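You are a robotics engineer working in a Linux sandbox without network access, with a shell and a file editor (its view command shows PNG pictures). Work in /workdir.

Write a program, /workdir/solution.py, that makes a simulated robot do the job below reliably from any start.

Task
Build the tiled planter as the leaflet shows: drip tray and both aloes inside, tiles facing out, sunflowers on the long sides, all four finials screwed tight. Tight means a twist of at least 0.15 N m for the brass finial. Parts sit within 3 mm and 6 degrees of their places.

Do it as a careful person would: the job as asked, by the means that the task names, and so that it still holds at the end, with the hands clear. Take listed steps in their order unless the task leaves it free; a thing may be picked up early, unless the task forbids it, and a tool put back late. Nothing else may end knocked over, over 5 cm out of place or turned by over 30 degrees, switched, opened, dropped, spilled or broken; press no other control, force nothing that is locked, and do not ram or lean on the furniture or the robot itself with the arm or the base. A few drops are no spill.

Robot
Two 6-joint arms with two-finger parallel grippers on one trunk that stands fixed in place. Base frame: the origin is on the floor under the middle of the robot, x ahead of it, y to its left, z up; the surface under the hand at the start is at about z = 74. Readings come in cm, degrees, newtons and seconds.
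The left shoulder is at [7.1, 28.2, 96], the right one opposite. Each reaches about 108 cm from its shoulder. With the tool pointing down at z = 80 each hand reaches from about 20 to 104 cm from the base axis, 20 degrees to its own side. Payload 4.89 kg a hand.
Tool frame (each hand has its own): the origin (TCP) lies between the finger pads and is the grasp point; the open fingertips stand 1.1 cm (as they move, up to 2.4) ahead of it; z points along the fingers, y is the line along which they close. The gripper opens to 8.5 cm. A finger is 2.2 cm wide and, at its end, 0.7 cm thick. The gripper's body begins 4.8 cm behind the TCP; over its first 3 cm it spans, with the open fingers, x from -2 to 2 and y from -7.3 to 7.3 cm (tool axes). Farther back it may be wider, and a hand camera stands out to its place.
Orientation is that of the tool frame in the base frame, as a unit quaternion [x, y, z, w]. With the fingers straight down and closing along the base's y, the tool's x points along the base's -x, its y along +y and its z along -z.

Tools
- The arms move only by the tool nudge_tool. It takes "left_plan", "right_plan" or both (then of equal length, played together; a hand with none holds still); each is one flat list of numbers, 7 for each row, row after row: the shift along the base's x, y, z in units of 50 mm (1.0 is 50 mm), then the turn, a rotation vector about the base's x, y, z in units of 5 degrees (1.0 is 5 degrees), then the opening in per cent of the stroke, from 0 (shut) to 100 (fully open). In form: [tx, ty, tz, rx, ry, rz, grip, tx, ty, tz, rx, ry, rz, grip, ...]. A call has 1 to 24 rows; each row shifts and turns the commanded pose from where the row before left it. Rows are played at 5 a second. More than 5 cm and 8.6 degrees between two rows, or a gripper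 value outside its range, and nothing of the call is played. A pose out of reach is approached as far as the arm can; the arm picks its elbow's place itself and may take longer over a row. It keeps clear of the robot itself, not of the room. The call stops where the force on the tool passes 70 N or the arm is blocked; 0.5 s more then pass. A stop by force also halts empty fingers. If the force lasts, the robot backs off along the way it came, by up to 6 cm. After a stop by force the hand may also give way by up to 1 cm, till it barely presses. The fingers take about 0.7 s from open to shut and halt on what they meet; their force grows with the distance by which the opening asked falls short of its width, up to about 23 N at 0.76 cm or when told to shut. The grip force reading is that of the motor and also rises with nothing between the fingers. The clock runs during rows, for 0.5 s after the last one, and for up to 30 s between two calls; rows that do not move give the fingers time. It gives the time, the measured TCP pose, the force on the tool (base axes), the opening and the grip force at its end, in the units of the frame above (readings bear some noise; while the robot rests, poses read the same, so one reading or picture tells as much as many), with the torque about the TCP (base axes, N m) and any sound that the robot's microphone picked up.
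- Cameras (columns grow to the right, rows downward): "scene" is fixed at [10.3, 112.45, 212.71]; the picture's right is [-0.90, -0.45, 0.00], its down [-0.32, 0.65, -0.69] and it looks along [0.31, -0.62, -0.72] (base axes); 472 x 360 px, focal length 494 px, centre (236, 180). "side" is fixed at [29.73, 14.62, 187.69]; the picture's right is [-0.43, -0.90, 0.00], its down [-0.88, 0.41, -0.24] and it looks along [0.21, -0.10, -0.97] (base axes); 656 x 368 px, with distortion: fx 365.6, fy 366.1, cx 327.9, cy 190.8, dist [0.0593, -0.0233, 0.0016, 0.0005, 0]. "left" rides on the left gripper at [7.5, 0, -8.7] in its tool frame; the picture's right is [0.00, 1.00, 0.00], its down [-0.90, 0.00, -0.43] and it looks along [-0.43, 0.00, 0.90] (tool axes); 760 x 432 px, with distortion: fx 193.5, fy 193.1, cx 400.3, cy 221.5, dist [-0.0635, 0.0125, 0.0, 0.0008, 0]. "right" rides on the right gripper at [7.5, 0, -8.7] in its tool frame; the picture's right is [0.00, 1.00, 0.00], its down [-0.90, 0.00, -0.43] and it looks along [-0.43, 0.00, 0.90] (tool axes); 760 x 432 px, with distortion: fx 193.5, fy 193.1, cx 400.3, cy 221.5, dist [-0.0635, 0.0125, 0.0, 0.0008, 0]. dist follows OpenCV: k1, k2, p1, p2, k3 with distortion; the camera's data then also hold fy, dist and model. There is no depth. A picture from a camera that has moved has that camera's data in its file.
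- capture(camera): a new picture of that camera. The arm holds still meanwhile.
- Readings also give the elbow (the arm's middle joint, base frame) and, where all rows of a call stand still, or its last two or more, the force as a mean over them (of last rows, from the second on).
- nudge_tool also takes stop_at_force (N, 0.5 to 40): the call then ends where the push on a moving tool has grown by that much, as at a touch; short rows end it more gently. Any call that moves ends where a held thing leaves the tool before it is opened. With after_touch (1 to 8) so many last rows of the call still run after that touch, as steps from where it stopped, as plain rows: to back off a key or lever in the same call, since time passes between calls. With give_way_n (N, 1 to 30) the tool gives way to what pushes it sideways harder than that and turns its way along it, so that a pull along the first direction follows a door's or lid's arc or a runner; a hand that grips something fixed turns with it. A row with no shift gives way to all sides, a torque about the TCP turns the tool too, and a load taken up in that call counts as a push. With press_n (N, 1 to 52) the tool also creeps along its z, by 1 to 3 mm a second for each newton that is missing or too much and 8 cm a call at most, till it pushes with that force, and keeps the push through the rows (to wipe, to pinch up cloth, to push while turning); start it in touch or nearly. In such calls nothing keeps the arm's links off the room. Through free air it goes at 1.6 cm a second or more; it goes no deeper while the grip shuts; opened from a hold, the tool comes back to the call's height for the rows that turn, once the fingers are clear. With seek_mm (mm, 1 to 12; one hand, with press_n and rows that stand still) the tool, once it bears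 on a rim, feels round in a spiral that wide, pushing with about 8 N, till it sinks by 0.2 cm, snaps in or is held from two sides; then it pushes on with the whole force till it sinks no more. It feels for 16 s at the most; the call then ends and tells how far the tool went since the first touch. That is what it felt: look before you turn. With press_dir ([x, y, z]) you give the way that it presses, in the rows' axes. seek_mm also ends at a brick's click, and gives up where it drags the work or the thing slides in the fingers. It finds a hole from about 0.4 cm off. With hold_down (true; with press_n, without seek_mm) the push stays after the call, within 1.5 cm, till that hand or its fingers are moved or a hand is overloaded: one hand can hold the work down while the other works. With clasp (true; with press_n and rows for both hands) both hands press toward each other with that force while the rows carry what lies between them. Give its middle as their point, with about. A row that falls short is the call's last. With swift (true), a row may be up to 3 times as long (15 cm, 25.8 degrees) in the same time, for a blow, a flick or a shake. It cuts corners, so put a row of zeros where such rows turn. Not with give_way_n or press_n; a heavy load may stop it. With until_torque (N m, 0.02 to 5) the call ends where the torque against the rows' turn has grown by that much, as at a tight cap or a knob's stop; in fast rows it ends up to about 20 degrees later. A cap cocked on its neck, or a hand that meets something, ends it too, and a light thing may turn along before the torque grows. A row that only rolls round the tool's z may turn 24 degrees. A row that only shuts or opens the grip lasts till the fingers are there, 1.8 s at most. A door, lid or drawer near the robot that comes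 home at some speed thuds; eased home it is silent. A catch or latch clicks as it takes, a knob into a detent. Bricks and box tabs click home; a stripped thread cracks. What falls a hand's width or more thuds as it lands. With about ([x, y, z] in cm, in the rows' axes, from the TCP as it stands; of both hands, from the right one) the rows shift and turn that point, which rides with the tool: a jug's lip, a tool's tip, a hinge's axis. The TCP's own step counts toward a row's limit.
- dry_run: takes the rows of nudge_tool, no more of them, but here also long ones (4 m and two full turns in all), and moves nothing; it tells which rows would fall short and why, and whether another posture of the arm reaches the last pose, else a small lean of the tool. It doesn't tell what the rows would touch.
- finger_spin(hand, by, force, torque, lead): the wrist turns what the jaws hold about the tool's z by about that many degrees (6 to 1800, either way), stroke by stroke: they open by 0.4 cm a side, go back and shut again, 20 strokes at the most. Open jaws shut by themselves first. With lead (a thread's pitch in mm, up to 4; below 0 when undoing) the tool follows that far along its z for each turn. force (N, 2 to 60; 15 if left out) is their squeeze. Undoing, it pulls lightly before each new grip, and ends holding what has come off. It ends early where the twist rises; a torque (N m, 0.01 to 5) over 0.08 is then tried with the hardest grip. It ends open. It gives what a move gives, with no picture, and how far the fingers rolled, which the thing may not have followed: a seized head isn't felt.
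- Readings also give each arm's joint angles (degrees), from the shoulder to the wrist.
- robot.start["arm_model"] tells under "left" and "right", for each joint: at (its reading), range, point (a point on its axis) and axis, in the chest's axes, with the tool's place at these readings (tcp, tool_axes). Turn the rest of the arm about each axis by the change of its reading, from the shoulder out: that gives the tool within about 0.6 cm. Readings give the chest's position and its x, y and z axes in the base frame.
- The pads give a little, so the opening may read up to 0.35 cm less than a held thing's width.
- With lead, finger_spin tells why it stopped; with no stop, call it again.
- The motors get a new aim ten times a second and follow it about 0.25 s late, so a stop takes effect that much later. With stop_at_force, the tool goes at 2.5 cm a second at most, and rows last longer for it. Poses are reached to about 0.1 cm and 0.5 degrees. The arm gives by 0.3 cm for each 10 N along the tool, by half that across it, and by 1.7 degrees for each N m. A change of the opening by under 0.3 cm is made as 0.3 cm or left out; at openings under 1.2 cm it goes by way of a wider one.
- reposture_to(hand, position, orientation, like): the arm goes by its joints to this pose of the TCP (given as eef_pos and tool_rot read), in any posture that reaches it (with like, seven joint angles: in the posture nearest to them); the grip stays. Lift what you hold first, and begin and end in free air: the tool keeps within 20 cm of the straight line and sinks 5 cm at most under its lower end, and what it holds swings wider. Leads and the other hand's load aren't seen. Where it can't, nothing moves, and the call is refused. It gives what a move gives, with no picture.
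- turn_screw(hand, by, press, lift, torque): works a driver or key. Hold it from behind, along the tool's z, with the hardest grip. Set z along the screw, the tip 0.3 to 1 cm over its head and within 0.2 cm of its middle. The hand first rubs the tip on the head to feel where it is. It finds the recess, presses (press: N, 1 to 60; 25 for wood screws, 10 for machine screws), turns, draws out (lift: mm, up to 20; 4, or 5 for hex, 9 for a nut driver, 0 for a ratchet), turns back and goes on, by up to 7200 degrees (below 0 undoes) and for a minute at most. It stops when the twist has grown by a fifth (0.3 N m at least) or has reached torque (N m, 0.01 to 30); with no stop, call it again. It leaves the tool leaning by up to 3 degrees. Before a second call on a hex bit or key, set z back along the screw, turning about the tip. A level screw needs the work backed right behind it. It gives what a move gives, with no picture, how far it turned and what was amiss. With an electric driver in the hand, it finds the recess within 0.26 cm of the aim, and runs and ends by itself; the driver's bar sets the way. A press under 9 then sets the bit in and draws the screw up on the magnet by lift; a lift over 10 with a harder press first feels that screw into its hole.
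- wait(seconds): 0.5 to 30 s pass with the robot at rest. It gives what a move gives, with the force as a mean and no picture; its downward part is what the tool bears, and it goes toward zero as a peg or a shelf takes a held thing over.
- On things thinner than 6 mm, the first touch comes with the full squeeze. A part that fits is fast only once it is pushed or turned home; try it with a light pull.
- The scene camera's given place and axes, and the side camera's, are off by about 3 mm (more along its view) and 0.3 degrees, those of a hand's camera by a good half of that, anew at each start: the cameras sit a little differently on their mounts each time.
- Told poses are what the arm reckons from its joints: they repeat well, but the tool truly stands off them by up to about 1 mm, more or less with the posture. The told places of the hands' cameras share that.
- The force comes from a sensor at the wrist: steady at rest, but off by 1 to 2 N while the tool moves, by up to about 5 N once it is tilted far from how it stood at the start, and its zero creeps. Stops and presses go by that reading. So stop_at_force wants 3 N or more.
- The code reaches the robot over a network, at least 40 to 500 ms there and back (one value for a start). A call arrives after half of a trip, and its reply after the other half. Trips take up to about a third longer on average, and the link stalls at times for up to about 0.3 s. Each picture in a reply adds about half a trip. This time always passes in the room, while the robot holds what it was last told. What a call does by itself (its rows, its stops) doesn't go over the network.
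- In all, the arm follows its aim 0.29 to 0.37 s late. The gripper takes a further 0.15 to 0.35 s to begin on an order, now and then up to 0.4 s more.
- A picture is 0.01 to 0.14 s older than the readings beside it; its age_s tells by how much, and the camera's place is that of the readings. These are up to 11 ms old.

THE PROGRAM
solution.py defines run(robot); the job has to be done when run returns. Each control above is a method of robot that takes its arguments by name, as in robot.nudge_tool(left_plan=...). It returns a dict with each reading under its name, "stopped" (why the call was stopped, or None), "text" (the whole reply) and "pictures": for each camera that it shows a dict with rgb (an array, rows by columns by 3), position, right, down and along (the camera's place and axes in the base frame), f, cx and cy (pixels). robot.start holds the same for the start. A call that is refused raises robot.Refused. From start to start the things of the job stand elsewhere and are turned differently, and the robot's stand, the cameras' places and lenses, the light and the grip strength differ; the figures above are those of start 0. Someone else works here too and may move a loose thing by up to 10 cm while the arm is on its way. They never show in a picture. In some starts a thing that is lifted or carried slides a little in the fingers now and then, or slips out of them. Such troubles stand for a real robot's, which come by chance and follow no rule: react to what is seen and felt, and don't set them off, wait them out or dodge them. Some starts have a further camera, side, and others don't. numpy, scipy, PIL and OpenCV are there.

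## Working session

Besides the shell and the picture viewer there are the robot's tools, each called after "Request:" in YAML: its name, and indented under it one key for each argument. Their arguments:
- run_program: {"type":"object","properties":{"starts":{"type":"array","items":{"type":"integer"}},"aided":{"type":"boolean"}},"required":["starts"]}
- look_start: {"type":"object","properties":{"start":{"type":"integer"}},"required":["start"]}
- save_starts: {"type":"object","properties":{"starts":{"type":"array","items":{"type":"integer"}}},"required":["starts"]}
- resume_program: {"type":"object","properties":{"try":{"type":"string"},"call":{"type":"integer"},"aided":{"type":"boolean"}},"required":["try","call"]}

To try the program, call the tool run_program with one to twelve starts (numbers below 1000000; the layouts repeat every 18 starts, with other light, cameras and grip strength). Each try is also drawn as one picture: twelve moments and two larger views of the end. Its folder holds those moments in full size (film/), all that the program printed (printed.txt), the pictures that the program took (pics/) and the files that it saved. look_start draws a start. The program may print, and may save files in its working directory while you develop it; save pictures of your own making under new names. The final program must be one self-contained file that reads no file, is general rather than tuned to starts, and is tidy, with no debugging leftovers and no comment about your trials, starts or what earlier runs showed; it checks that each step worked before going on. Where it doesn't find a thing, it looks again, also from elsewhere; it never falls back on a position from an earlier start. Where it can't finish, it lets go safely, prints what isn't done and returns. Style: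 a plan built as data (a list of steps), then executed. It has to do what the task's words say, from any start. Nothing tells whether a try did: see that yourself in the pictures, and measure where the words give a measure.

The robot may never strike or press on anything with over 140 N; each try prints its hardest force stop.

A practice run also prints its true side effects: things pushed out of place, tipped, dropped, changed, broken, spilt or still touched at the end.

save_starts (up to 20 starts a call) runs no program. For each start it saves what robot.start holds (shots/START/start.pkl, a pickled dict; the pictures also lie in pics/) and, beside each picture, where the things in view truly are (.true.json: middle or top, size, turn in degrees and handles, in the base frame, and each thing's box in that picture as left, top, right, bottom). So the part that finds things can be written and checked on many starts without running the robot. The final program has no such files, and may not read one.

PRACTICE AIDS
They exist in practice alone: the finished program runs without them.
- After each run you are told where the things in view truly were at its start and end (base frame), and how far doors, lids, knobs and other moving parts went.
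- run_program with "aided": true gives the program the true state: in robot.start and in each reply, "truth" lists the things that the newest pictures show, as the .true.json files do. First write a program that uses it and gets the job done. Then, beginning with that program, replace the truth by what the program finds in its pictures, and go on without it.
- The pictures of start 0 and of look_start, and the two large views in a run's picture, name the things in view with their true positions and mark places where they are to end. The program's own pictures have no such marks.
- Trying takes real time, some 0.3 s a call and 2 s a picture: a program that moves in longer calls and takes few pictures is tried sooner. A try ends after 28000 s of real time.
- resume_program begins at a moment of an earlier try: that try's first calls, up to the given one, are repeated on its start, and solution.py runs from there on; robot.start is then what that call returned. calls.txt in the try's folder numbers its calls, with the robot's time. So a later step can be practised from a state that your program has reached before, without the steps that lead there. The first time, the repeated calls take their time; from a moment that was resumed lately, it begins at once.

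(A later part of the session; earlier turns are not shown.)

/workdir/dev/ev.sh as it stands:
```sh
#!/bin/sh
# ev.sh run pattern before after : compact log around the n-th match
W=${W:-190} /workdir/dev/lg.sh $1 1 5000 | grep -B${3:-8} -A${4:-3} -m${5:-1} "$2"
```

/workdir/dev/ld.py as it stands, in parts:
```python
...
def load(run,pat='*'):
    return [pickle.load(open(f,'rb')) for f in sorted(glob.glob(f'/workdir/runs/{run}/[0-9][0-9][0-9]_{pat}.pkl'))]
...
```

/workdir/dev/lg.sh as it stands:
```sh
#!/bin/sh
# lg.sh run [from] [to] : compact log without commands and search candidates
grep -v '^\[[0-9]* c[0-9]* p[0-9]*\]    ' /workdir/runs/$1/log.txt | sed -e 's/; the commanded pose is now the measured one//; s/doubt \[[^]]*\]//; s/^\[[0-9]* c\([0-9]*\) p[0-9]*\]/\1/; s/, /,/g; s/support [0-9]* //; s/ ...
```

Request:
run_program:
  starts: [55,56,57,58,59,60,61,62,63,64,65,66]
  aided: true

```text
start 55: the program ran to its end; ended at 2036 s after 609 calls; force stops 0; side effects: none; picture: runs/020_start55/film.png
truly, at the start (base frame, cm): planter base middle [80.1, -2.9, 80.1], turned 2.0 degrees; grooved post middle [86.8, 33.9, 78.1], turned -10.0 degrees; grooved post middle [77.8, 39.4, 78.1], turned 77.0 degrees; grooved post middle [73.9, 46.5, 78.1], turned 167.0 degrees; grooved post middle [86.6, 12.0, 78.1], turned 31.0 degrees; grooved post middle [70.6, 28.9, 78.1], turned -72.0 degrees; grooved post middle [89.7, 23.3, 78.1], turned -130.0 degrees; sunflower tile middle [59.7, 13.5, 78.6], turned -70.0 degrees; sunflower tile middle [67.2, 16.3, 78.6], turned -70.0 degrees; sunflower tile middle [71.0, 17.7, 78.6], turned -70.0 degrees; sunflower tile middle [78.5, 20.4, 78.6], turned -70.0 degrees; daisy tile middle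 [63.5, 14.9, 78.6], turned -70.0 degrees; daisy tile middle [74.7, 19.1, 78.6], turned -70.0 degrees; zinc drip tray middle [80.2, -20.6, 75.7], turned -117.0 degrees; potted aloe middle [60.8, -20.6, 80.4], turned 157.0 degrees; potted aloe middle [58.4, -32.0, 80.4], turned -101.0 degrees
truly, at the end (base frame, cm): planter base middle [75.4, -1.0, 80.1], turned 60.0 degrees; grooved post middle [79.3, -3.3, 79.9], turned -29.0 degrees; grooved post middle [71.4, 1.3, 79.9], turned 60.0 degrees; grooved post middle [76.0, 9.2, 79.9], turned 150.0 degrees; grooved post middle [66.8, -6.7, 79.9], turned -30.0 degrees; grooved post middle [74.8, -11.3, 79.9], turned -119.0 degrees; grooved post middle [83.9, 4.6, 79.9], turned -120.0 degrees; sunflower tile middle [69.1, -2.6, 80.1], turned -120.0 degrees; sunflower tile middle [77.1, -7.2, 80.1], turned 60.0 degrees; sunflower tile middle [81.6, 0.7, 80.1], turned 60.0 degrees; sunflower tile middle [73.6, 5.2, 80.1], turned -120.0 degrees; daisy tile middle [70.8, -9.0, 80.1], turned -30.0 degrees; daisy tile middle [79.9, 6.9, 80.1], turned 150.0 degrees; zinc drip tray middle [75.4, -1.1, 77.5], turned -120.0 degrees; potted aloe middle [73.0, -5.0, 82.6], turned -129.0 degrees; potted aloe middle [77.6, 2.9, 82.6], turned 19.0 degrees
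The planter is built.

start 56: the program ran to its end; ended at 1914 s after 663 calls; force stops 0; side effects: none; picture: runs/020_start56/film.png
truly, at the start (base frame, cm): planter base middle [85.9, 1.0, 80.1], turned -93.0 degrees; grooved post middle [62.4, 32.8, 78.1], turned -27.0 degrees; grooved post middle [82.0, 32.7, 78.1], turned -88.0 degrees; grooved post middle [84.9, 48.6, 78.1], turned 109.0 degrees; grooved post middle [79.1, 39.2, 78.1], turned 110.0 degrees; grooved post middle [73.4, 8.6, 78.1], turned 97.0 degrees; grooved post middle [90.6, 40.2, 78.1], turned -167.0 degrees; sunflower tile middle [69.9, 23.5, 78.6], turned -90.0 degrees; sunflower tile middle [77.9, 23.6, 78.6], turned -90.0 degrees; sunflower tile middle [81.9, 23.6, 78.6], turned -90.0 degrees; sunflower tile middle [89.9, 23.7, 78.6], turned -90.0 degrees; daisy tile middle [73.9, 23.5, 78.6], turned -90.0 degrees; daisy tile middle [85.9, 23.6, 78.6], turned -90.0 degrees; zinc drip tray middle [77.5, -23.8, 75.7], turned -90.0 degrees; potted aloe middle [70.9, -4.1, 80.4], turned 177.0 degrees; potted aloe middle [73.4, -43.0, 80.4], turned 47.0 degrees
truly, at the end (base frame, cm): planter base middle [75.3, 6.8, 80.1], turned -25.0 degrees; grooved post middle [77.3, 10.9, 79.9], turned -25.0 degrees; grooved post middle [81.7, -1.2, 79.9], turned -115.0 degrees; grooved post middle [65.0, 6.5, 79.9], turned 65.0 degrees; grooved post middle [73.4, 2.6, 79.9], turned 65.0 degrees; grooved post middle [85.6, 7.1, 79.9], turned 65.0 degrees; grooved post middle [69.0, 14.8, 79.9], turned 155.0 degrees; sunflower tile middle [69.1, 4.6, 80.1], turned -25.0 degrees; sunflower tile middle [73.2, 12.9, 80.1], turned 155.0 degrees; sunflower tile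 middle [81.4, 9.0, 80.1], turned 155.0 degrees; sunflower tile middle [77.6, 0.6, 80.1], turned -24.0 degrees; daisy tile middle [67.0, 10.7, 80.1], turned -115.0 degrees; daisy tile middle [83.7, 2.9, 80.1], turned 65.0 degrees; zinc drip tray middle [75.5, 6.7, 77.5], turned 155.0 degrees; potted aloe middle [79.7, 5.0, 82.6], turned 122.0 degrees; potted aloe middle [71.2, 8.6, 82.6], turned 96.0 degrees
The planter is built.

start 57: the program ran to its end; ended at 2004 s after 670 calls; force stops 0; side effects: none; picture: runs/020_start57/film.png
truly, at the start (base frame, cm): planter base middle [86.4, 3.2, 80.1], turned -90.0 degrees; grooved post middle [104.5, 36.6, 78.1], turned 7.0 degrees; grooved post middle [94.3, 23.9, 78.1], turned -141.0 degrees; grooved post middle [67.8, 10.2, 78.1], turned -80.0 degrees; grooved post middle [76.8, 40.4, 78.1], turned 149.0 degrees; grooved post middle [82.7, 45.7, 78.1], turned -155.0 degrees; grooved post middle [93.8, 30.3, 78.1], turned -179.0 degrees; sunflower tile middle [68.7, 20.8, 78.6], turned -82.0 degrees; sunflower tile middle [76.6, 21.9, 78.6], turned -82.0 degrees; sunflower tile middle [80.6, 22.5, 78.6], turned -82.0 degrees; sunflower tile middle [88.5, 23.6, 78.6], turned -82.0 degrees; daisy tile middle [72.6, 21.4, 78.6], turned -82.0 degrees; daisy tile middle [84.5, 23.0, 78.6], turned -82.0 degrees; zinc drip tray middle [76.9, -32.7, 75.7], turned 139.0 degrees; potted aloe middle [64.6, -18.7, 80.4], turned -171.0 degrees; potted aloe middle [70.1, -2.2, 80.4], turned -103.0 degrees
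truly, at the end (base frame, cm): planter base middle [74.8, 6.1, 80.1], turned -177.0 degrees; grooved post middle [83.6, 11.1, 79.9], turned -87.0 degrees; grooved post middle [84.1, 2.0, 79.9], turned -87.0 degrees; grooved post middle [65.9, 1.1, 79.9], turned -87.0 degrees; grooved post middle [65.4, 10.2, 79.9], turned -177.0 degrees; grooved post middle [75.0, 1.5, 79.9], turned -177.0 degrees; grooved post middle [74.6, 10.6, 79.9], turned 92.0 degrees; sunflower tile middle [70.5, 1.3, 80.1], turned 3.0 degrees; sunflower tile middle [79.6, 1.7, 80.1], turned 3.0 degrees; sunflower tile middle [69.9, 10.4, 80.1], turned -177.0 degrees; sunflower tile middle [79.1, 10.9, 80.1], turned -177.0 degrees; daisy tile middle [65.7, 5.7, 80.1], turned -87.0 degrees; daisy tile middle [83.8, 6.5, 80.1], turned 93.0 degrees; zinc drip tray middle [74.8, 6.1, 77.5], turned -177.0 degrees; potted aloe middle [79.3, 6.3, 82.6], turned -155.0 degrees; potted aloe middle [70.3, 5.7, 82.6], turned -117.0 degrees
fit sunflower tile 4 of 4: the sunflower tile slipped out of the fingers
screw on finial 4 of 4: the finial slipped out of the fingers
The planter is built.

start 58: the program ran to its end; ended at 2097 s after 674 calls; force stops 0; side effects: none; picture: runs/020_start58/film.png
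truly, at the start (base frame, cm): planter base middle [79.4, 0.6, 80.1], turned -35.0 degrees; grooved post middle [80.7, 35.5, 78.1], turned -25.0 degrees; grooved post middle [89.1, 30.0, 78.1], turned -172.0 degrees; grooved post middle [91.0, 44.1, 78.1], turned -92.0 degrees; grooved post middle [57.5, 14.5, 78.1], turned -62.0 degrees; grooved post middle [71.3, 39.8, 78.1], turned 168.0 degrees; grooved post middle [91.4, 19.7, 78.1], turned -83.0 degrees; sunflower tile middle [66.1, 22.3, 78.6], turned -88.0 degrees; sunflower tile middle [74.1, 22.6, 78.6], turned -88.0 degrees; sunflower tile middle [78.1, 22.8, 78.6], turned -88.0 degrees; sunflower tile middle [86.1, 23.1, 78.6], turned -88.0 degrees; daisy tile middle [70.1, 22.5, 78.6], turned -88.0 degrees; daisy tile middle [82.1, 22.9, 78.6], turned -88.0 degrees; zinc drip tray middle [68.5, -38.7, 75.7], turned -52.0 degrees; potted aloe middle [61.7, -9.2, 80.4], turned -90.0 degrees; potted aloe middle [70.8, -18.6, 80.4], turned 158.0 degrees
truly, at the end (base frame, cm): planter base middle [73.0, 4.4, 80.1], turned -44.0 degrees; grooved post middle [76.3, 7.7, 79.9], turned -44.0 degrees; grooved post middle [82.9, 1.3, 79.9], turned 137.0 degrees; grooved post middle [69.6, 14.1, 79.9], turned -135.0 degrees; grooved post middle [76.5, -5.3, 79.9], turned -43.0 degrees; grooved post middle [69.8, 1.0, 79.9], turned 138.0 degrees; grooved post middle [63.2, 7.4, 79.9], turned -132.0 degrees; sunflower tile middle [73.1, -2.2, 80.1], turned -44.0 degrees; sunflower tile middle [73.0, 10.9, 80.1], turned 136.0 degrees; sunflower tile middle [79.6, 4.6, 80.1], turned 136.0 degrees; sunflower tile middle [66.5, 4.2, 80.1], turned -44.0 degrees; daisy tile middle [66.4, 10.7, 80.1], turned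 -133.0 degrees; daisy tile middle [79.6, -2.1, 80.1], turned 47.0 degrees; zinc drip tray middle [73.1, 4.3, 77.5], turned -44.0 degrees; potted aloe middle [76.5, 1.2, 82.6], turned 152.0 degrees; potted aloe middle [69.9, 7.6, 82.6], turned 159.0 degrees
stand the base within reach: the base did not arrive at its site
screw on finial 3 of 4: the finial slipped out of the fingers
screw on finial 4 of 4: the finial could not be located well enough
The planter is built.

start 59: the program ran to its end; ended at 2180 s after 684 calls; force stops 0; side effects: none; picture: runs/020_start59/film.png
truly, at the start (base frame, cm): planter base middle [74.7, -14.4, 80.1], turned 104.0 degrees; grooved post middle [86.3, 3.2, 78.1], turned 59.0 degrees; grooved post middle [71.7, 17.2, 78.1], turned -88.0 degrees; grooved post middle [48.7, 29.9, 78.1], turned -110.0 degrees; grooved post middle [69.2, 24.3, 78.1], turned -117.0 degrees; grooved post middle [59.6, 17.7, 78.1], turned -157.0 degrees; grooved post middle [70.8, 35.0, 78.1], turned 33.0 degrees; sunflower tile middle [54.9, 10.0, 78.6], turned -91.0 degrees; sunflower tile middle [62.9, 9.9, 78.6], turned -91.0 degrees; sunflower tile middle [66.9, 9.8, 78.6], turned -91.0 degrees; sunflower tile middle [74.9, 9.7, 78.6], turned -91.0 degrees; daisy tile middle [58.9, 9.9, 78.6], turned -91.0 degrees; daisy tile middle [70.9, 9.7, 78.6], turned -91.0 degrees; zinc drip tray middle [63.0, -40.8, 75.7], turned -90.0 degrees; potted aloe middle [53.3, -32.4, 80.4], turned -105.0 degrees; potted aloe middle [50.1, -41.2, 80.4], turned 128.0 degrees
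truly, at the end (base frame, cm): planter base middle [68.9, -9.2, 80.1], turned 51.0 degrees; grooved post middle [78.3, -4.9, 79.9], turned 141.0 degrees; grooved post middle [66.8, -19.3, 79.9], turned -40.0 degrees; grooved post middle [65.4, -6.4, 79.9], turned -129.0 degrees; grooved post middle [72.5, -12.1, 79.9], turned -129.0 degrees; grooved post middle [59.6, -13.6, 79.9], turned -128.0 degrees; grooved post middle [71.1, 0.8, 79.9], turned -36.0 degrees; sunflower tile middle [62.4, -10.0, 80.1], turned -129.0 degrees; sunflower tile middle [75.3, -8.5, 80.1], turned 52.0 degrees; sunflower tile middle [69.6, -15.7, 80.1], turned 52.0 degrees; sunflower tile middle [68.2, -2.8, 80.1], turned -129.0 degrees; daisy tile middle [63.3, -16.4, 80.1], turned -39.0 degrees; daisy tile middle [74.7, -2.1, 80.1], turned 141.0 degrees; zinc drip tray middle [68.9, -9.2, 77.5], turned -129.0 degrees; potted aloe middle [66.0, -13.1, 82.6], turned -81.0 degrees; potted aloe middle [72.0, -5.8, 82.6], turned -105.0 degrees
stand the base within reach: the base did not arrive at its site
fit post 1 of 6: the post slipped out of the fingers
fit post 5 of 6: the post slipped out of the fingers
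fit daisy tile 2 of 2: the daisy tile slipped out of the fingers
screw on finial 3 of 4: the finial slipped out of the fingers
The planter is built.

start 60: the program ran to its end; ended at 1948 s after 638 calls; force stops 0; side effects: none; picture: runs/020_start60/film.png
truly, at the start (base frame, cm): planter base middle [67.4, 3.4, 80.1], turned -94.0 degrees; grooved post middle [50.0, 46.7, 78.1], turned -46.0 degrees; grooved post middle [50.5, 40.6, 78.1], turned 174.0 degrees; grooved post middle [54.8, 12.0, 78.1], turned -171.0 degrees; grooved post middle [54.1, 17.2, 78.1], turned 41.0 degrees; grooved post middle [69.4, 43.1, 78.1], turned 27.0 degrees; grooved post middle [60.3, 37.4, 78.1], turned -40.0 degrees; sunflower tile middle [53.4, 24.7, 78.6], turned -89.0 degrees; sunflower tile middle [61.4, 24.8, 78.6], turned -89.0 degrees; sunflower tile middle [65.4, 24.8, 78.6], turned -89.0 degrees; sunflower tile middle [73.4, 24.9, 78.6], turned -89.0 degrees; daisy tile middle [57.4, 24.7, 78.6], turned -89.0 degrees; daisy tile middle [69.4, 24.9, 78.6], turned -89.0 degrees; zinc drip tray middle [58.9, -29.9, 75.7], turned 7.0 degrees; potted aloe middle [47.6, -14.6, 80.4], turned 110.0 degrees; potted aloe middle [64.5, -41.0, 80.4], turned 177.0 degrees
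truly, at the end (base frame, cm): planter base middle [67.2, 3.2, 80.1], turned -94.0 degrees; grooved post middle [63.3, 12.7, 79.9], turned -95.0 degrees; grooved post middle [62.5, 3.5, 79.9], turned 175.0 degrees; grooved post middle [71.0, -6.3, 79.9], turned 85.0 degrees; grooved post middle [61.8, -5.6, 79.9], turned 85.0 degrees; grooved post middle [72.4, 12.0, 79.9], turned -3.0 degrees; grooved post middle [71.7, 2.9, 79.9], turned -92.0 degrees; sunflower tile middle [62.9, 8.1, 80.1], turned -94.0 degrees; sunflower tile middle [62.2, -1.0, 80.1], turned -94.0 degrees; sunflower tile middle [72.1, 7.5, 80.1], turned 85.0 degrees; sunflower tile middle [71.5, -1.6, 80.1], turned 85.0 degrees; daisy tile middle [67.9, 12.4, 80.1], turned 175.0 degrees; daisy tile middle [66.4, -5.9, 80.1], turned -5.0 degrees; zinc drip tray middle [67.0, 3.2, 77.5], turned 85.0 degrees; potted aloe middle [66.9, -1.4, 82.6], turned 61.0 degrees; potted aloe middle [67.6, 7.8, 82.6], turned -37.0 degrees
The planter is built.

start 61: the program ran to its end; ended at 2800 s after 990 calls; force stops 0; side effects: none; picture: runs/020_start61/film.png
truly, at the start (base frame, cm): planter base middle [66.0, -10.4, 80.1], turned 178.0 degrees; grooved post middle [57.8, 16.4, 78.1], turned -21.0 degrees; grooved post middle [58.2, 1.5, 78.1], turned -155.0 degrees; grooved post middle [86.4, -1.4, 78.1], turned 92.0 degrees; grooved post middle [63.5, 42.7, 78.1], turned -14.0 degrees; grooved post middle [81.0, 32.3, 78.1], turned -18.0 degrees; grooved post middle [74.7, 33.3, 78.1], turned 134.0 degrees; sunflower tile middle [65.7, 22.9, 78.6], turned -89.0 degrees; sunflower tile middle [73.7, 23.1, 78.6], turned -89.0 degrees; sunflower tile middle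 [77.7, 23.2, 78.6], turned -89.0 degrees; sunflower tile middle [85.7, 23.4, 78.6], turned -89.0 degrees; daisy tile middle [69.7, 23.0, 78.6], turned -89.0 degrees; daisy tile middle [81.7, 23.3, 78.6], turned -89.0 degrees; zinc drip tray middle [66.7, -27.9, 75.7], turned 84.0 degrees; potted aloe middle [57.0, -22.1, 80.4], turned -93.0 degrees; potted aloe middle [58.8, -42.2, 80.4], turned -100.0 degrees
truly, at the end (base frame, cm): planter base middle [64.2, -7.5, 80.1], turned 178.0 degrees; grooved post middle [73.2, -12.4, 79.9], turned -3.0 degrees; grooved post middle [73.5, -3.1, 79.9], turned 179.0 degrees; grooved post middle [54.9, -11.8, 79.9], turned 178.0 degrees; grooved post middle [55.1, -2.6, 79.9], turned -1.0 degrees; grooved post middle [64.3, -2.9, 79.9], turned -3.0 degrees; grooved post middle [64.1, -12.1, 79.9], turned 88.0 degrees; sunflower tile middle [68.8, -3.1, 80.1], turned 178.0 degrees; sunflower tile middle [59.7, -2.8, 80.1], turned 178.0 degrees; sunflower tile middle [68.7, -12.2, 80.1], turned -2.0 degrees; sunflower tile middle [59.5, -11.9, 80.1], turned -1.0 degrees; daisy tile middle [73.4, -7.7, 80.1], turned 88.0 degrees; daisy tile middle [55.0, -7.1, 80.1], turned -91.0 degrees; zinc drip tray middle [64.2, -7.3, 77.5], turned 179.0 degrees; potted aloe middle [68.8, -7.6, 82.6], turned -36.0 degrees; potted aloe middle [59.6, -7.2, 82.6], turned 34.0 degrees
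fit post 3 of 6: the post does not sit right
fit post 3 of 6: the post does not sit right
fit post 3 of 6: the post does not sit right
fit post 3 of 6: the post does not sit right
fit post 3 of 6: the post does not sit right
fit post 3 of 6: the post does not sit right
fit post 3 of 6: the post does not sit right
The planter is built.

start 62: the program ran to its end; ended at 2075 s after 609 calls; force stops 0; side effects: none; picture: runs/020_start62/film.png
truly, at the start (base frame, cm): planter base middle [64.7, -13.8, 80.1], turned -161.0 degrees; grooved post middle [48.4, 3.3, 78.1], turned -121.0 degrees; grooved post middle [77.1, 34.4, 78.1], turned 153.0 degrees; grooved post middle [55.8, 21.4, 78.1], turned 99.0 degrees; grooved post middle [70.8, 22.5, 78.1], turned -131.0 degrees; grooved post middle [51.9, 34.3, 78.1], turned -160.0 degrees; grooved post middle [67.4, 30.3, 78.1], turned 10.0 degrees; sunflower tile middle [62.5, 14.3, 78.6], turned -91.0 degrees; sunflower tile middle [70.5, 14.2, 78.6], turned -91.0 degrees; sunflower tile middle [74.5, 14.1, 78.6], turned -91.0 degrees; sunflower tile middle [82.5, 14.0, 78.6], turned -91.0 degrees; daisy tile middle [66.5, 14.2, 78.6], turned -91.0 degrees; daisy tile middle [78.5, 14.1, 78.6], turned -91.0 degrees; zinc drip tray middle [60.6, -37.0, 75.7], turned -90.0 degrees; potted aloe middle [52.8, -51.5, 80.4], turned -31.0 degrees; potted aloe middle [52.3, -40.3, 80.4], turned 92.0 degrees
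truly, at the end (base frame, cm): planter base middle [66.0, -12.0, 80.1], turned -141.0 degrees; grooved post middle [61.7, -21.3, 79.9], turned -142.0 degrees; grooved post middle [76.1, -9.8, 79.9], turned 127.0 degrees; grooved post middle [56.0, -14.1, 79.9], turned 41.0 degrees; grooved post middle [68.8, -15.5, 79.9], turned -141.0 degrees; grooved post middle [70.4, -2.6, 79.9], turned 128.0 degrees; grooved post middle [63.2, -8.4, 79.9], turned -51.0 degrees; sunflower tile middle [65.3, -18.4, 80.1], turned 39.0 degrees; sunflower tile middle [72.4, -12.7, 80.1], turned 39.0 degrees; sunflower tile middle [59.6, -11.2, 80.1], turned -141.0 degrees; sunflower tile middle [66.7, -5.4, 80.1], turned -141.0 degrees; daisy tile middle [58.8, -17.6, 80.1], turned -52.0 degrees; daisy tile middle [73.2, -6.2, 80.1], turned 128.0 degrees; zinc drip tray middle [66.1, -11.9, 77.5], turned 39.0 degrees; potted aloe middle [69.6, -9.1, 82.6], turned -51.0 degrees; potted aloe middle [62.3, -14.8, 82.6], turned 114.0 degrees
fit sunflower tile 4 of 4: the sunflower tile slipped out of the fingers
fit frame 1 of 1: the frame slipped out of the fingers
The planter is built.

start 63: the program ran to its end; ended at 1922 s after 625 calls; force stops 0; side effects: none; picture: runs/020_start63/film.png
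truly, at the start (base frame, cm): planter base middle [67.7, -3.5, 80.1], turned -88.0 degrees; grooved post middle [65.7, 31.9, 78.1], turned -124.0 degrees; grooved post middle [87.0, 22.3, 78.1], turned -175.0 degrees; grooved post middle [79.0, 8.2, 78.1], turned -53.0 degrees; grooved post middle [56.1, 1.3, 78.1], turned -22.0 degrees; grooved post middle [72.0, 32.1, 78.1], turned -178.0 degrees; grooved post middle [47.5, 13.7, 78.1], turned -19.0 degrees; sunflower tile middle [57.4, 16.1, 78.6], turned -68.0 degrees; sunflower tile middle [64.8, 19.2, 78.6], turned -68.0 degrees; sunflower tile middle [68.5, 20.7, 78.6], turned -68.0 degrees; sunflower tile middle [75.9, 23.7, 78.6], turned -68.0 degrees; daisy tile middle [61.1, 17.7, 78.6], turned -68.0 degrees; daisy tile middle [72.2, 22.2, 78.6], turned -68.0 degrees; zinc drip tray middle [68.1, -21.8, 75.7], turned 6.0 degrees; potted aloe middle [48.8, 5.3, 80.4], turned 150.0 degrees; potted aloe middle [55.5, -34.0, 80.4], turned -151.0 degrees
truly, at the end (base frame, cm): planter base middle [67.6, -3.5, 80.1], turned -88.0 degrees; grooved post middle [62.6, 5.5, 79.9], turned -88.0 degrees; grooved post middle [72.1, -3.4, 79.9], turned -178.0 degrees; grooved post middle [63.3, -12.8, 79.9], turned 2.0 degrees; grooved post middle [72.5, -12.5, 79.9], turned -88.0 degrees; grooved post middle [71.8, 5.9, 79.9], turned -175.0 degrees; grooved post middle [63.0, -3.7, 79.9], turned 2.0 degrees; sunflower tile middle [72.4, -8.0, 80.1], turned 93.0 degrees; sunflower tile middle [72.0, 1.3, 80.1], turned 91.0 degrees; sunflower tile middle [63.1, -8.2, 80.1], turned -88.0 degrees; sunflower tile middle [62.8, 1.0, 80.1], turned -88.0 degrees; daisy tile middle [67.9, -12.7, 80.1], turned 2.0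 degrees; daisy tile middle [67.2, 5.7, 80.1], turned -179.0 degrees; zinc drip tray middle [67.5, -3.5, 77.5], turned -88.0 degrees; potted aloe middle [67.7, -8.0, 82.6], turned -148.0 degrees; potted aloe middle [67.3, 1.1, 82.6], turned 1.0 degrees
The planter is built.

start 64: the program ran to its end; ended at 1788 s after 579 calls; force stops 0; side effects: none; picture: runs/020_start64/film.png
truly, at the start (base frame, cm): planter base middle [76.2, 3.5, 80.1], turned 11.0 degrees; grooved post middle [62.8, 42.5, 78.1], turned -125.0 degrees; grooved post middle [75.7, 41.5, 78.1], turned -140.0 degrees; grooved post middle [80.1, 30.4, 78.1], turned 3.0 degrees; grooved post middle [87.3, 38.4, 78.1], turned 85.0 degrees; grooved post middle [87.0, 29.5, 78.1], turned 86.0 degrees; grooved post middle [86.4, 45.4, 78.1], turned 86.0 degrees; sunflower tile middle [65.2, 22.9, 78.6], turned -95.0 degrees; sunflower tile middle [73.2, 22.1, 78.6], turned -95.0 degrees; sunflower tile middle [77.2, 21.7, 78.6], turned -95.0 degrees; sunflower tile middle [85.1, 21.0, 78.6], turned -95.0 degrees; daisy tile middle [69.2, 22.5, 78.6], turned -95.0 degrees; daisy tile middle [81.2, 21.3, 78.6], turned -95.0 degrees; zinc drip tray middle [73.1, -22.2, 75.7], turned -86.0 degrees; potted aloe middle [55.8, 7.8, 80.4], turned -17.0 degrees; potted aloe middle [60.7, -21.0, 80.4], turned 81.0 degrees
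truly, at the end (base frame, cm): planter base middle [74.7, 6.3, 80.1], turned 11.0 degrees; grooved post middle [82.8, 12.6, 79.9], turned -170.0 degrees; grooved post middle [73.9, 10.8, 79.9], turned -169.0 degrees; grooved post middle [66.6, 0.0, 79.9], turned 9.0 degrees; grooved post middle [75.6, 1.8, 79.9], turned 100.0 degrees; grooved post middle [64.8, 9.0, 79.9], turned 102.0 degrees; grooved post middle [84.6, 3.6, 79.9], turned 103.0 degrees; sunflower tile middle [69.4, 9.9, 80.1], turned -169.0 degrees; sunflower tile middle [71.1, 0.9, 80.1], turned 13.0 degrees; sunflower tile middle [80.1, 2.7, 80.1], turned 11.0 degrees; sunflower tile middle [78.3, 11.7, 80.1], turned -168.0 degrees; daisy tile middle [65.8, 4.4, 80.1], turned -79.0 degrees; daisy tile middle [83.7, 8.2, 80.1], turned 101.0 degrees; zinc drip tray middle [74.8, 6.2, 77.5], turned 11.0 degrees; potted aloe middle [70.1, 5.4, 82.6], turned 69.0 degrees; potted aloe middle [79.2, 7.2, 82.6], turned 107.0 degrees
The planter is built.

start 65: the program ran to its end; ended at 2153 s after 635 calls; force stops 0; side effects: none; picture: runs/020_start65/film.png
truly, at the start (base frame, cm): planter base middle [80.4, -5.0, 80.1], turned 95.0 degrees; grooved post middle [57.7, 31.1, 78.1], turned -65.0 degrees; grooved post middle [88.4, 24.6, 78.1], turned -60.0 degrees; grooved post middle [77.5, 40.4, 78.1], turned 10.0 degrees; grooved post middle [81.0, 26.0, 78.1], turned -129.0 degrees; grooved post middle [57.6, 7.4, 78.1], turned 85.0 degrees; grooved post middle [78.4, 35.6, 78.1], turned -171.0 degrees; sunflower tile middle [56.2, 17.3, 78.6], turned -88.0 degrees; sunflower tile middle [64.2, 17.6, 78.6], turned -88.0 degrees; sunflower tile middle [68.2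, 17.8, 78.6], turned -88.0 degrees; sunflower tile middle [76.2, 18.1, 78.6], turned -88.0 degrees; daisy tile middle [60.2, 17.4, 78.6], turned -88.0 degrees; daisy tile middle [72.2, 17.9, 78.6], turned -88.0 degrees; zinc drip tray middle [67.1, -29.7, 75.7], turned -87.0 degrees; potted aloe middle [64.2, -46.4, 80.4], turned -38.0 degrees; potted aloe middle [55.1, -23.8, 80.4], turned 141.0 degrees
truly, at the end (base frame, cm): planter base middle [74.4, -2.1, 80.1], turned 64.0 degrees; grooved post middle [70.3, -0.1, 79.9], turned -115.0 degrees; grooved post middle [78.5, -4.1, 79.9], turned -117.0 degrees; grooved post middle [74.3, 8.1, 79.9], turned -26.0 degrees; grooved post middle [66.2, -8.4, 79.9], turned -117.0 degrees; grooved post middle [74.5, -12.4, 79.9], turned 61.0 degrees; grooved post middle [82.6, 4.2, 79.9], turned -116.0 degrees; sunflower tile middle [72.3, 4.0, 80.1], turned -116.0 degrees; sunflower tile middle [76.5, -8.3, 80.1], turned 64.0 degrees; sunflower tile middle [80.5, -0.1, 80.1], turned 63.0 degrees; sunflower tile middle [68.4, -4.2, 80.1], turned -117.0 degrees; daisy tile middle [78.5, 6.1, 80.1], turned 155.0 degrees; daisy tile middle [70.4, -10.4, 80.1], turned -25.0 degrees; zinc drip tray middle [74.4, -2.1, 77.5], turned -116.0 degrees; potted aloe middle [76.6, 1.8, 82.6], turned 85.0 degrees; potted aloe middle [72.4, -6.3, 82.6], turned 85.0 degrees
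The planter is built.

start 66: the program ran to its end; ended at 2193 s after 678 calls; force stops 0; side effects: none; picture: runs/020_start66/film.png
truly, at the start (base frame, cm): planter base middle [76.6, 3.0, 80.1], turned -93.0 degrees; grooved post middle [73.9, 32.4, 78.1], turned 87.0 degrees; grooved post middle [65.6, 40.8, 78.1], turned 83.0 degrees; grooved post middle [63.9, 47.2, 78.1], turned -16.0 degrees; grooved post middle [57.5, 31.4, 78.1], turned 110.0 degrees; grooved post middle [62.6, 8.3, 78.1], turned 180.0 degrees; grooved post middle [60.5, 24.8, 78.1], turned 155.0 degrees; sunflower tile middle [67.0, 24.3, 78.6], turned -92.0 degrees; sunflower tile middle [75.0, 24.0, 78.6], turned -92.0 degrees; sunflower tile middle [79.0, 23.9, 78.6], turned -92.0 degrees; sunflower tile middle [87.0, 23.6, 78.6], turned -92.0 degrees; daisy tile middle [71.0, 24.2, 78.6], turned -92.0 degrees; daisy tile middle [83.0, 23.8, 78.6], turned -92.0 degrees; zinc drip tray middle [72.6, -22.6, 75.7], turned -113.0 degrees; potted aloe middle [59.9, -19.2, 80.4], turned -48.0 degrees; potted aloe middle [61.4, -28.5, 80.4], turned -25.0 degrees
truly, at the end (base frame, cm): planter base middle [76.3, 4.5, 80.1], turned -103.0 degrees; grooved post middle [80.7, 3.4, 79.9], turned 77.0 degrees; grooved post middle [82.9, 12.3, 79.9], turned 76.0 degrees; grooved post middle [74.0, 14.5, 79.9], turned -13.0 degrees; grooved post middle [71.8, 5.5, 79.9], turned 77.0 degrees; grooved post middle [78.6, -5.6, 79.9], turned 166.0 degrees; grooved post middle [69.7, -3.4, 79.9], turned 168.0 degrees; sunflower tile middle [72.8, 10.0, 80.1], turned -104.0 degrees; sunflower tile middle [70.7, 1.1, 80.1], turned -104.0 degrees; sunflower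 tile middle [79.6, -0.9, 80.1], turned 77.0 degrees; sunflower tile middle [81.8, 7.8, 80.1], turned 76.0 degrees; daisy tile middle [74.2, -4.5, 80.1], turned -14.0 degrees; daisy tile middle [78.5, 13.4, 80.1], turned 166.0 degrees; zinc drip tray middle [76.4, 4.4, 77.5], turned -103.0 degrees; potted aloe middle [75.2, 0.1, 82.6], turned 29.0 degrees; potted aloe middle [77.3, 8.8, 82.6], turned 112.0 degrees
fit tray 1 of 1: the tray slipped out of the fingers
screw on finial 2 of 4: the finial slipped out of the fingers
The planter is built.
```

```bash
cd /workdir; cp -r src dev/src020; ls runs/020_start55 | grep -v "look\|step"; ls runs/020_start55/film; W=200 dev/ev.sh 020_start61 "SETBACK fit post 3" 16 40
```

```text
calls.txt
film
film.png
log.txt
pics
printed.txt
solution.py
top.pkl
00_0s.png
01_35s.png
02_97s.png
03_205s.png
04_292s.png
05_423s.png
06_586s.png
07_808s.png
08_1075s.png
09_1454s.png
10_1760s.png
11_2036s.png
186   insert post left 1.54 lateral [-0.01 -0.07] F [ 0.1 -0.9  2.2] TRUTH d[0.01,-0.01,-0.03] yaw 0 tilt 0/0
188   probe 0.0 -0.12 0
189   insert post left 1.55 lateral [ 0.02 -0.04] F [-1.4 -3.1  1.7] TRUTH d[0.04,0.01,-0.02] yaw 0 tilt 0/0
191   probe 0.0 -0.12 8
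192   insert post left 1.53 lateral [0.03 0.01] F [ 0.4 -4.8  0.8] TRUTH d[0.04,-0.04,-0.04] yaw 0 tilt 0/0
195   probe 0.0 -0.12 -8
196   insert post left 1.54 lateral [-0.01  0.03] F [ 0.  -5.   0.7] TRUTH d[0.1,-0.02,-0.03] yaw 0 tilt 0/0
201 MISMATCH grooved post [64.5,-4.0,81.5] yaw -2.0 tilt 0 by 1.6
201   base [64.44,-8.52,74.0][0,0,178.2] moved [0.05,-0.1,0][0,0,-0.2] z 0.01 score 0.68 TRUTH d[0.04,0.08,0.05] yaw 0 tilt 0/0
201   misfit post [-0.1,-0.05,1.35][0.2,-0.4,0.1] score [0.51,0.5,0.71,0.68] TRUTH d[0.09,0.05,-1.57] yaw 0 tilt 0/0
204   base [64.46,-8.52,74.0][0,0,178.2] moved [-0.01,-0.01,0][0,0,0] z 0.01 score 0.64 TRUTH d[0.06,0.08,0.05] yaw 0 tilt 0/0
204   misfit post [-0.03,-0.03,1.49][0.3,0.1,-0.1] score [0.47,0.47,0.63,0.63] TRUTH d[0.1,0.06,-1.57] yaw 0 tilt 0/0
206   base [64.46,-8.52,74.0][0,0,178.2] moved [0,0,0][0,0,0] z 0.01 score 0.63 TRUTH d[0.06,0.08,0.05] yaw 0 tilt 0/0
206   misfit post [0.03,-0.06,1.58][0.2,0.1,0.7] score [0.44,0.42,0.59,0.59] TRUTH d[0.1,0.05,-1.57] yaw 0 tilt 0/0
209   base [64.46,-8.52,74.0][0,0,178.2] moved [0,0,0][0,0,0] z 0.01 score 0.64 TRUTH d[0.06,0.08,0.05] yaw 0 tilt 0/0
209   misfit post [0.03,-0.07,1.58][0.1,0.1,0.5] score [0.45,0.42,0.61,0.6] TRUTH d[0.1,0.05,-1.57] yaw 0 tilt 0/0
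209 SETBACK fit post 3 of 6: the post does not sit right 
209 take post [64.58,-3.88,77.41][0,0,178.2] left lean 0 cost 2.5 to [54.0,14.0,74.0][0,0,178.2]
212   refit post [64.58,-3.89,77.41][0,0,178.8] moved [0,0.01,0][0,0,0.6] score 0.71 [] TRUTH d[0.08,0.11,0.01] yaw 1 tilt 0/0
217   grasp opening 2.41 of 2.4 err [0.01,-0.09,-0.05][-0.2,0,0] F [ 0.  -2.9  0.7]
222 take post [54.0,14.0,74.0][0,0,178.2] left lean 0 cost 1.3 to [64.6,-3.95,75.83][0,0,178.2]
225   refit post [54.0,14.08,74.0][0,0,178.1] moved [0,-0.08,0][0,0,-0.1] score 0.82 [] TRUTH d[0,0.08,0] yaw 0 tilt 0/0
228   grasp opening 2.41 of 2.4 err [-0.04,-0.01,-0.06][-0.1,0,0.2] F [-0.4  0.   0.6]
231   base [64.45,-8.46,74.0][0,0,178.5] moved [0.01,-0.05,0][0,0,0.3] z -0.01 score 0.67 TRUTH d[0.05,0.14,0.05] yaw 0 tilt 0/0
236   insert post left 1.52 lateral [ 0.01 -0.09] F [ 0.1 -0.8  1.5] TRUTH d[0.01,0.02,-0.05] yaw -1 tilt 1/0
238   probe 0.0 -0.12 0
239   insert post left 1.54 lateral [-0.02 -0.08] F [ 0.7 -4.4  0.6] TRUTH d[0.08,0,-0.03] yaw 0 tilt 1/0
241   probe 0.0 -0.12 8
242   insert post left 1.53 lateral [ 0.07 -0.01] F [ 0.8 -4.8  1.2] TRUTH d[0.06,0.01,-0.04] yaw 0 tilt 0/0
245   probe 0.0 -0.12 -8
246   insert post left 1.51 lateral [-0.04  0.  ] F [-0.4 -4.5  1.7] TRUTH d[0.06,0.01,-0.06] yaw 0 tilt 0/0
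251   base [64.44,-8.4,74.0][0,0,178.1] moved [0.01,-0.07,0][0,0,-0.4] z 0.00 score 0.68 TRUTH d[0.04,0.1,0.05] yaw 0 tilt 0/0
251   misfit post [-0.11,-0.06,1.37][0.1,-0.2,0.3] score [0.47,0.5,0.73,0.71] TRUTH d[0.1,0.07,-1.57] yaw 0 tilt 0/0
254   base [64.44,-8.4,74.0][0,0,178.1] moved [0,0,0][0,0,0] z 0.01 score 0.65 TRUTH d[0.04,0.1,0.05] yaw 0 tilt 0/0
254   misfit post [-0.04,-0.04,1.51][0.3,0.3,0.2] score [0.43,0.45,0.65,0.64] TRUTH d[0.09,0.08,-1.57] yaw 0 tilt 0/0
256   base [64.44,-8.4,74.0][0,0,178.1] moved [0,0,0][0,0,0] z 0.00 score 0.63 TRUTH d[0.04,0.1,0.05] yaw 0 tilt 0/0
256   misfit post [0.02,-0.06,1.6][0.2,0.2,0.4] score [0.44,0.42,0.61,0.61] TRUTH d[0.09,0.07,-1.57] yaw 0 tilt 0/0
259   base [64.43,-8.39,74.0][0,0,178.2] moved [0,0,0][0,0,0.1] z -0.00 score 0.64 TRUTH d[0.03,0.11,0.05] yaw 0 tilt 0/0
259   misfit post [0.02,-0.06,1.6][0.1,0.1,0.2] score [0.45,0.41,0.62,0.62] TRUTH d[0.08,0.08,-1.57] yaw 0 tilt 0/0
259 SETBACK fit post 3 of 6: the post does not sit right 
259 take post [64.56,-3.76,77.43][0,0,178.2] left lean 0 cost 2.5 to [54.0,14.0,74.0][0,0,178.2]
262   refit post [64.57,-3.78,77.43][0,0,178.7] moved [-0.01,0.02,0][0,0,0.5] score 0.72 [] TRUTH d[0.07,0.12,0.03] yaw 1 tilt 0/0
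267   grasp opening 2.41 of 2.4 err [-0.01,-0.09,-0.03][0.3,-0.1,0.3] F [-0.1 -3.8  0.5]
274 take post [54.0,14.0,74.0][0,0,178.2] left lean 0 cost 1.3 to [64.58,-3.82,75.83][0,0,178.2]
277   refit post [53.93,14.12,74.0][0,0,178.7] moved [0.08,-0.12,0][0,0,0.6] score 0.81 [] TRUTH d[0.03,0.12,0] yaw 1 tilt 0/0
282   grasp opening 2.41 of 2.4 err [0.02,0,-0.06][0.2,0.1,0.3] F [ 0.  -0.6  0.5]
285   base [64.41,-8.39,74.0][0,0,178.3] moved [0.02,0,0][0,0,0.2] z 0.02 score 0.65 TRUTH d[0.01,0.11,0.05] yaw 0 tilt 0/0
288   insert post left 1.52 lateral [ 0.01 -0.06] F [-0.1 -0.9  1.4] TRUTH d[0.06,0.01,-0.05] yaw 1 tilt 1/0
290   probe 0.0 -0.12 0
291   insert post left 1.50 lateral [ 0.02 -0.05] F [ 0.4 -4.4  0.9] TRUTH d[0.07,0.01,-0.07] yaw 0 tilt 1/0
293   probe 0.0 -0.12 8
294   insert post left 1.51 lateral [ 0.02 -0.01] F [ 0.3 -4.7  0.4] TRUTH d[0.05,-0.02,-0.06] yaw 0 tilt 0/0
297   probe 0.0 -0.12 -8
298   insert post left 1.51 lateral [0.01 0.03] F [ 0.4 -5.   0.4] TRUTH d[0.06,0.01,-0.06] yaw -1 tilt 0/0
303   base [64.42,-8.29,74.0][0,0,178.2] moved [0,-0.1,0][0,0,-0.1] z 0.02 score 0.68 TRUTH d[0.02,0.11,0.05] yaw 0 tilt 0/0
303   misfit post [-0.08,-0.05,1.35][0.4,-0.2,0.5] score [0.48,0.52,0.72,0.7] TRUTH d[0.06,0.08,-1.57] yaw 0 tilt 0/0
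306   base [64.42,-8.29,74.0][0,0,178.2] moved [0,0,0][0,0,0] z 0.02 score 0.66 TRUTH d[0.02,0.11,0.05] yaw 0 tilt 0/0
```

View /workdir/runs/020_start59/film.png

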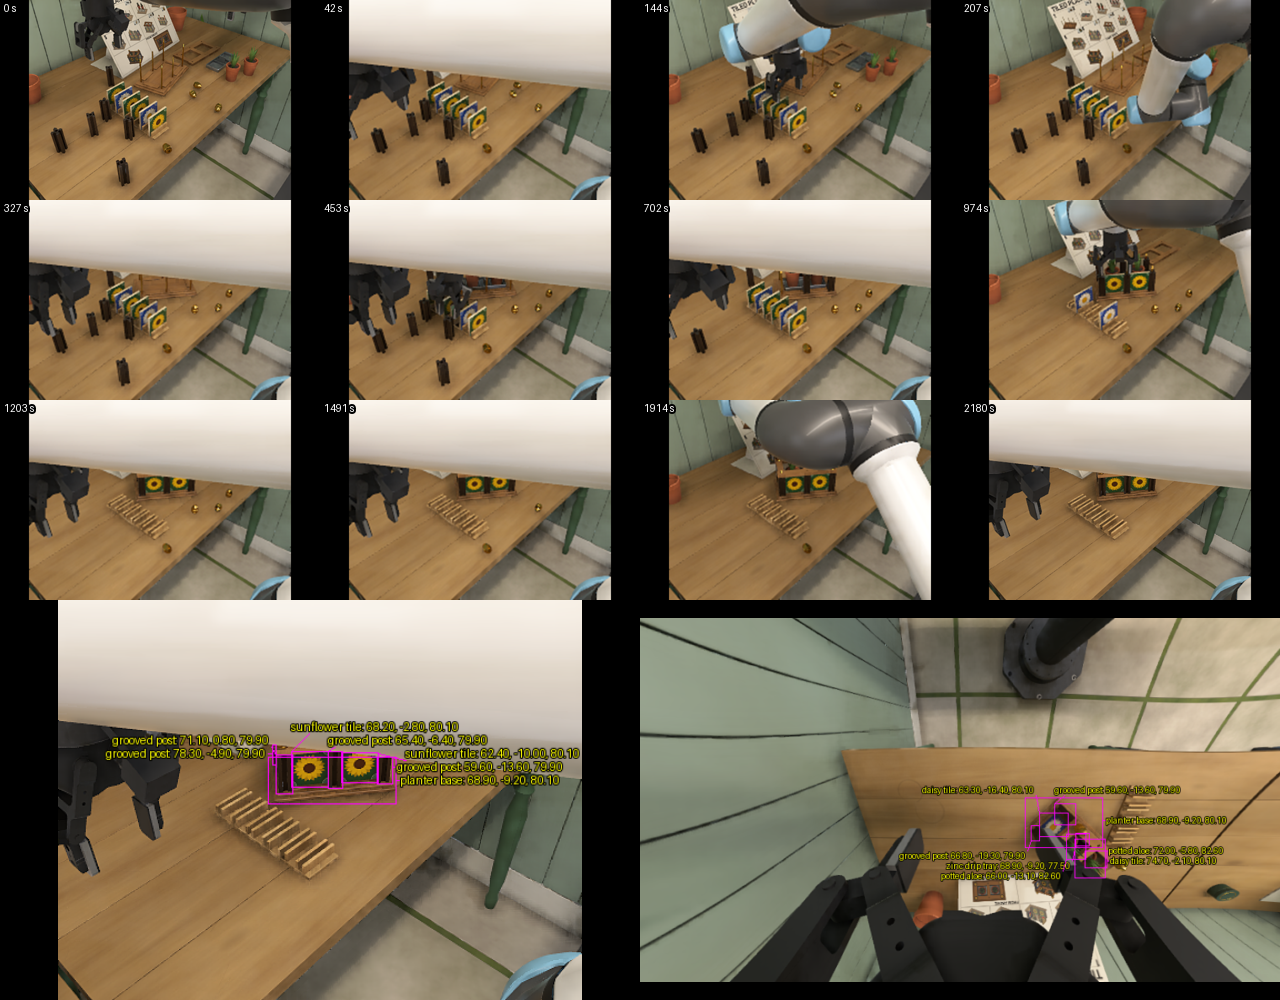

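```bash
cd /workdir && cat > dev/tr.py <<'E'
import sys,glob,pickle,numpy as np
def rel(t,name):
    b=[o for o in t if 'base' in o['name']]; 
    if not b: return None
    b=b[0]; a=np.radians(b['yaw']); R=np.array([[np.cos(a),np.sin(a)],[-np.sin(a),np.cos(a)]])
    return [((R@(np.array(o['centre'][:2])-b['centre'][:2])).round(2).tolist(), round((o['yaw']-b['yaw']+90)%180-90)) for o in t if name in o['name']]
for d in sorted(glob.glob('/workdir/runs/%s*'%sys.argv[1])):
    out=[]
    for n in (5,6,7,13):
        try: t=pickle.load(open(d+'/step%02d.pkl'%n,'rb'))['truth']
        except Exception: continue
        out.append(rel([o for o in t if isinstance(o,dict)],'tray'))
    print(d[-8:],out)
E
python3 dev/tr.py 020; python3 dev/tr.py 017;  for s in 55 56 57 58 59 60 61 62 63 64 65 66; do echo -n "$s "; dev/lg.sh 020_start$s 1 2000| grep "insert tray\|misfit tray" | sed 's/score.*TRUTH/T/' | tr '\n' '|' | cut -c1-230; echo; done
```

```text
_start55 [[([0.0, 0.0], 0)], [([0.0, 0.0], 0)], [([0.0, 0.0], 0)], [([-0.14, 0.04], 0)]]
_start56 [[([0.13, -0.05], 0)], [([0.13, -0.05], 0)], [([0.13, -0.05], 0)], [([0.13, -0.05], 0)]]
_start57 [[([-0.09, 0.11], 0)], [([-0.09, 0.11], 0)], [([-0.09, 0.11], 0)], [([-0.1, 0.01], 0)]]
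_start58 [[([0.07, 0.07], 0)], [([0.07, 0.07], 0)], [([0.07, 0.07], 0)], [([0.14, -0.0], 0)]]
_start59 [[([0.06, -0.08], 0)], [([0.0, 0.0], 0)], [([0.0, 0.0], 0)], [([0.0, 0.0], 0)]]
_start60 [[([0.11, -0.19], -1)], [([0.11, -0.19], -1)], [([0.11, -0.19], -1)], [([0.01, -0.1], -1)]]
_start61 [[([0.11, -0.2], 0)], [([0.11, -0.2], 0)], [([0.11, -0.2], 0)], [([0.01, -0.2], 0)]]
_start62 [[([-0.06, -0.08], 1)], [([-0.06, -0.08], 1)], [([-0.06, -0.08], 1)], [([-0.06, -0.08], 1)]]
_start63 [[([-0.0, -0.1], 0)], [([-0.0, -0.1], 0)], [([-0.0, -0.1], 0)], [([-0.0, -0.1], 0)]]
_start64 [[([0.06, -0.22], -1)], [([0.06, -0.22], -1)], [([0.06, -0.22], -1)], [([-0.04, -0.2], 0)]]
_start65 [[([-0.09, -0.04], -1)], [([-0.09, -0.04], -1)], [([-0.09, -0.04], -1)], [([0.0, 0.0], 0)]]
_start66 [[([0.07, 0.12], 0)], [([0.07, 0.12], 0)], [([0.07, 0.12], 0)], [([0.07, 0.12], 0)]]
_start43 [[([0.0, 0.0], 0)], [([0.0, 0.0], 0)], [([0.0, 0.0], 0)], [([0.0, 0.0], 0)]]
_start44 [[([-0.2, -0.09], 0)], [([-0.2, -0.09], 0)], [([-0.2, -0.09], 0)], [([-0.2, -0.09], 0)]]
_start45 [[([-0.2, 0.01], 1)], [([-0.2, 0.01], 1)], [([-0.2, 0.01], 1)], [([-0.2, 0.01], 1)]]
_start46 []
_start47 [[([-0.13, 0.05], 0)], [([-0.13, 0.05], 0)], [([-0.13, 0.05], 0)], [([-0.09, -0.04], 0)]]
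_start48 [[([-0.12, 0.08], -1)], [([-0.12, 0.08], -1)], [([-0.12, 0.08], -1)], [([-0.13, 0.18], 0)]]
_start49 [[([0.07, -0.07], 0)], [([0.07, -0.07], 0)], [([0.07, -0.07], 0)], [([0.07, -0.07], 0)]]
_start50 [[([0.07, 0.07], 0)], [([0.07, 0.07], 0)], [([0.07, 0.07], 0)], [([0.07, 0.07], 0)]]
_start51 [[([0.0, -0.1], 0)], [([0.0, -0.1], 0)], [([0.0, -0.1], 0)], [([0.0, -0.1], 0)]]
_start52 [[([0.0, 0.0], 0)], [([0.0, 0.0], 0)], [([0.0, 0.0], 0)], [([0.0, 0.0], 0)]]
_start53 [[([0.1, -0.01], 0)], [([0.1, -0.01], 0)], [([0.1, -0.01], 0)], [([0.1, -0.01], -1)]]
_start54 [[([-0.1, 0.0], 0)], [([-0.1, 0.0], 0)], [([-0.1, 0.0], 0)], [([-0.1, 0.0], 0)]]
55 93   insert tray left -0.02 lateral [0.03 0.04] F [-0.5  0.4  2.4] TRUTH d[-0.08,-0.04,0.01] yaw -0 tilt 0/0|97   misfit tray [-0.07,0,0.02][-0.6,0.2,-0.1] T d[-0.1,-0.04,0.03] yaw -0 tilt 0/0|

56 111   insert tray left -0.04 lateral [ 0.02 -0.02] F [ 0.4 -0.4  0.4] TRUTH d[-0.06,-0.02,-0.01] yaw -0 tilt 0/0|115   misfit tray [-0.13,-0.02,-0.02][0.6,0,0.2] T d[-0.07,0.02,0.03] yaw -1 tilt 0/0|

57 106   insert tray left -0.03 lateral [ 0.04 -0.03] F [-0.8 -0.5  2.6] TRUTH d[-0.05,-0.08,0] yaw 0 tilt 0/0|110   misfit tray [0.06,-0.3,-0.02][0.3,0.1,0.1] T d[-0.12,-0.08,0.03] yaw -0 tilt 0/0|

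58 116   insert tray left -0.01 lateral [ 0.03 -0.03] F [-0.2  0.3  1. ] TRUTH d[0.13,0.1,0.02] yaw 0 tilt 0/0|120   misfit tray [-0.04,0.02,0][-0.6,-0.1,-0.2] T d[0.08,0.11,0.03] yaw 0 tilt 0/0|

59 136   insert tray left -0.02 lateral [ 0.02 -0.01] F [-0.2 -0.9  3.1] TRUTH d[0.07,-0.03,0.01] yaw 0 tilt 0/0|140   misfit tray [0.03,0.05,0][-0.7,-0.2,0] T d[0.07,-0.02,0.03] yaw 0 tilt 0/0|

60 101   insert tray left -0.02 lateral [-0.01  0.05] F [-0.2 -0.3  2. ] TRUTH d[0.12,0.02,0.01] yaw 0 tilt 0/0|105   misfit tray [-0.03,0.19,-0.02][-0.5,0.1,-0.2] T d[0.16,-0.05,0.03] yaw 1 tilt 0/0|

61 92   insert tray left -0.04 lateral [-0.   -0.01] F [ 1.2 -0.5  1.8] TRUTH d[-0.03,-0.09,-0.01] yaw 0 tilt 0/0|96   misfit tray [0.1,-0.24,0.02][-0.6,0,0.2] T d[-0.02,-0.1,0.03] yaw -0 tilt 0/0|

62 74   insert tray left 0.00 lateral [0.08 0.01] F [-0.6 -0.6  3.3] TRUTH d[-0.01,0.07,0.03] yaw -1 tilt 0/0|78   misfit tray [0.1,0,0.06][0.9,-0.1,0.2] T d[-0.1,0.07,0.03] yaw -1 tilt 0/0|

63 77   insert tray left -0.04 lateral [ 0.08 -0.04] F [-0.2  0.9  2.2] TRUTH d[0.03,0.07,-0.01] yaw -0 tilt 0/0|81   misfit tray [-0.02,0.13,0][-0.2,0,-0.4] T d[-0.05,0.08,0.03] yaw 0 tilt 0/0|

64 76   insert tray left -0.01 lateral [ 0.02 -0.02] F [-1.1  0.7  2.5] TRUTH d[0.02,0.09,0.02] yaw 1 tilt 0/0|80   misfit tray [-0.01,-0.1,-0.04][0,-0.2,0] T d[0,0.08,0.03] yaw 1 tilt 0/0|

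65 121   insert tray left 0.01 lateral [ 0.04 -0.01] F [ 1.  -0.3  1.9] TRUTH d[0.12,-0.01,0.04] yaw 0 tilt 0/0|125   misfit tray [-0.03,-0.02,0][-0.7,-0.1,-0.5] T d[0.08,-0.02,0.03] yaw 1 tilt 0/0|

66 95   insert tray left -0.05 lateral [0.06 0.02] F [ 0.5 -0.7  2.5] TRUTH d[-0.18,0.05,-0.02] yaw -0 tilt 0/0|99   misfit tray [-0.01,-0.07,0.01][-0.3,0,0] T d[-0.28,0.06,0.03] yaw -0 tilt 0/0|
```

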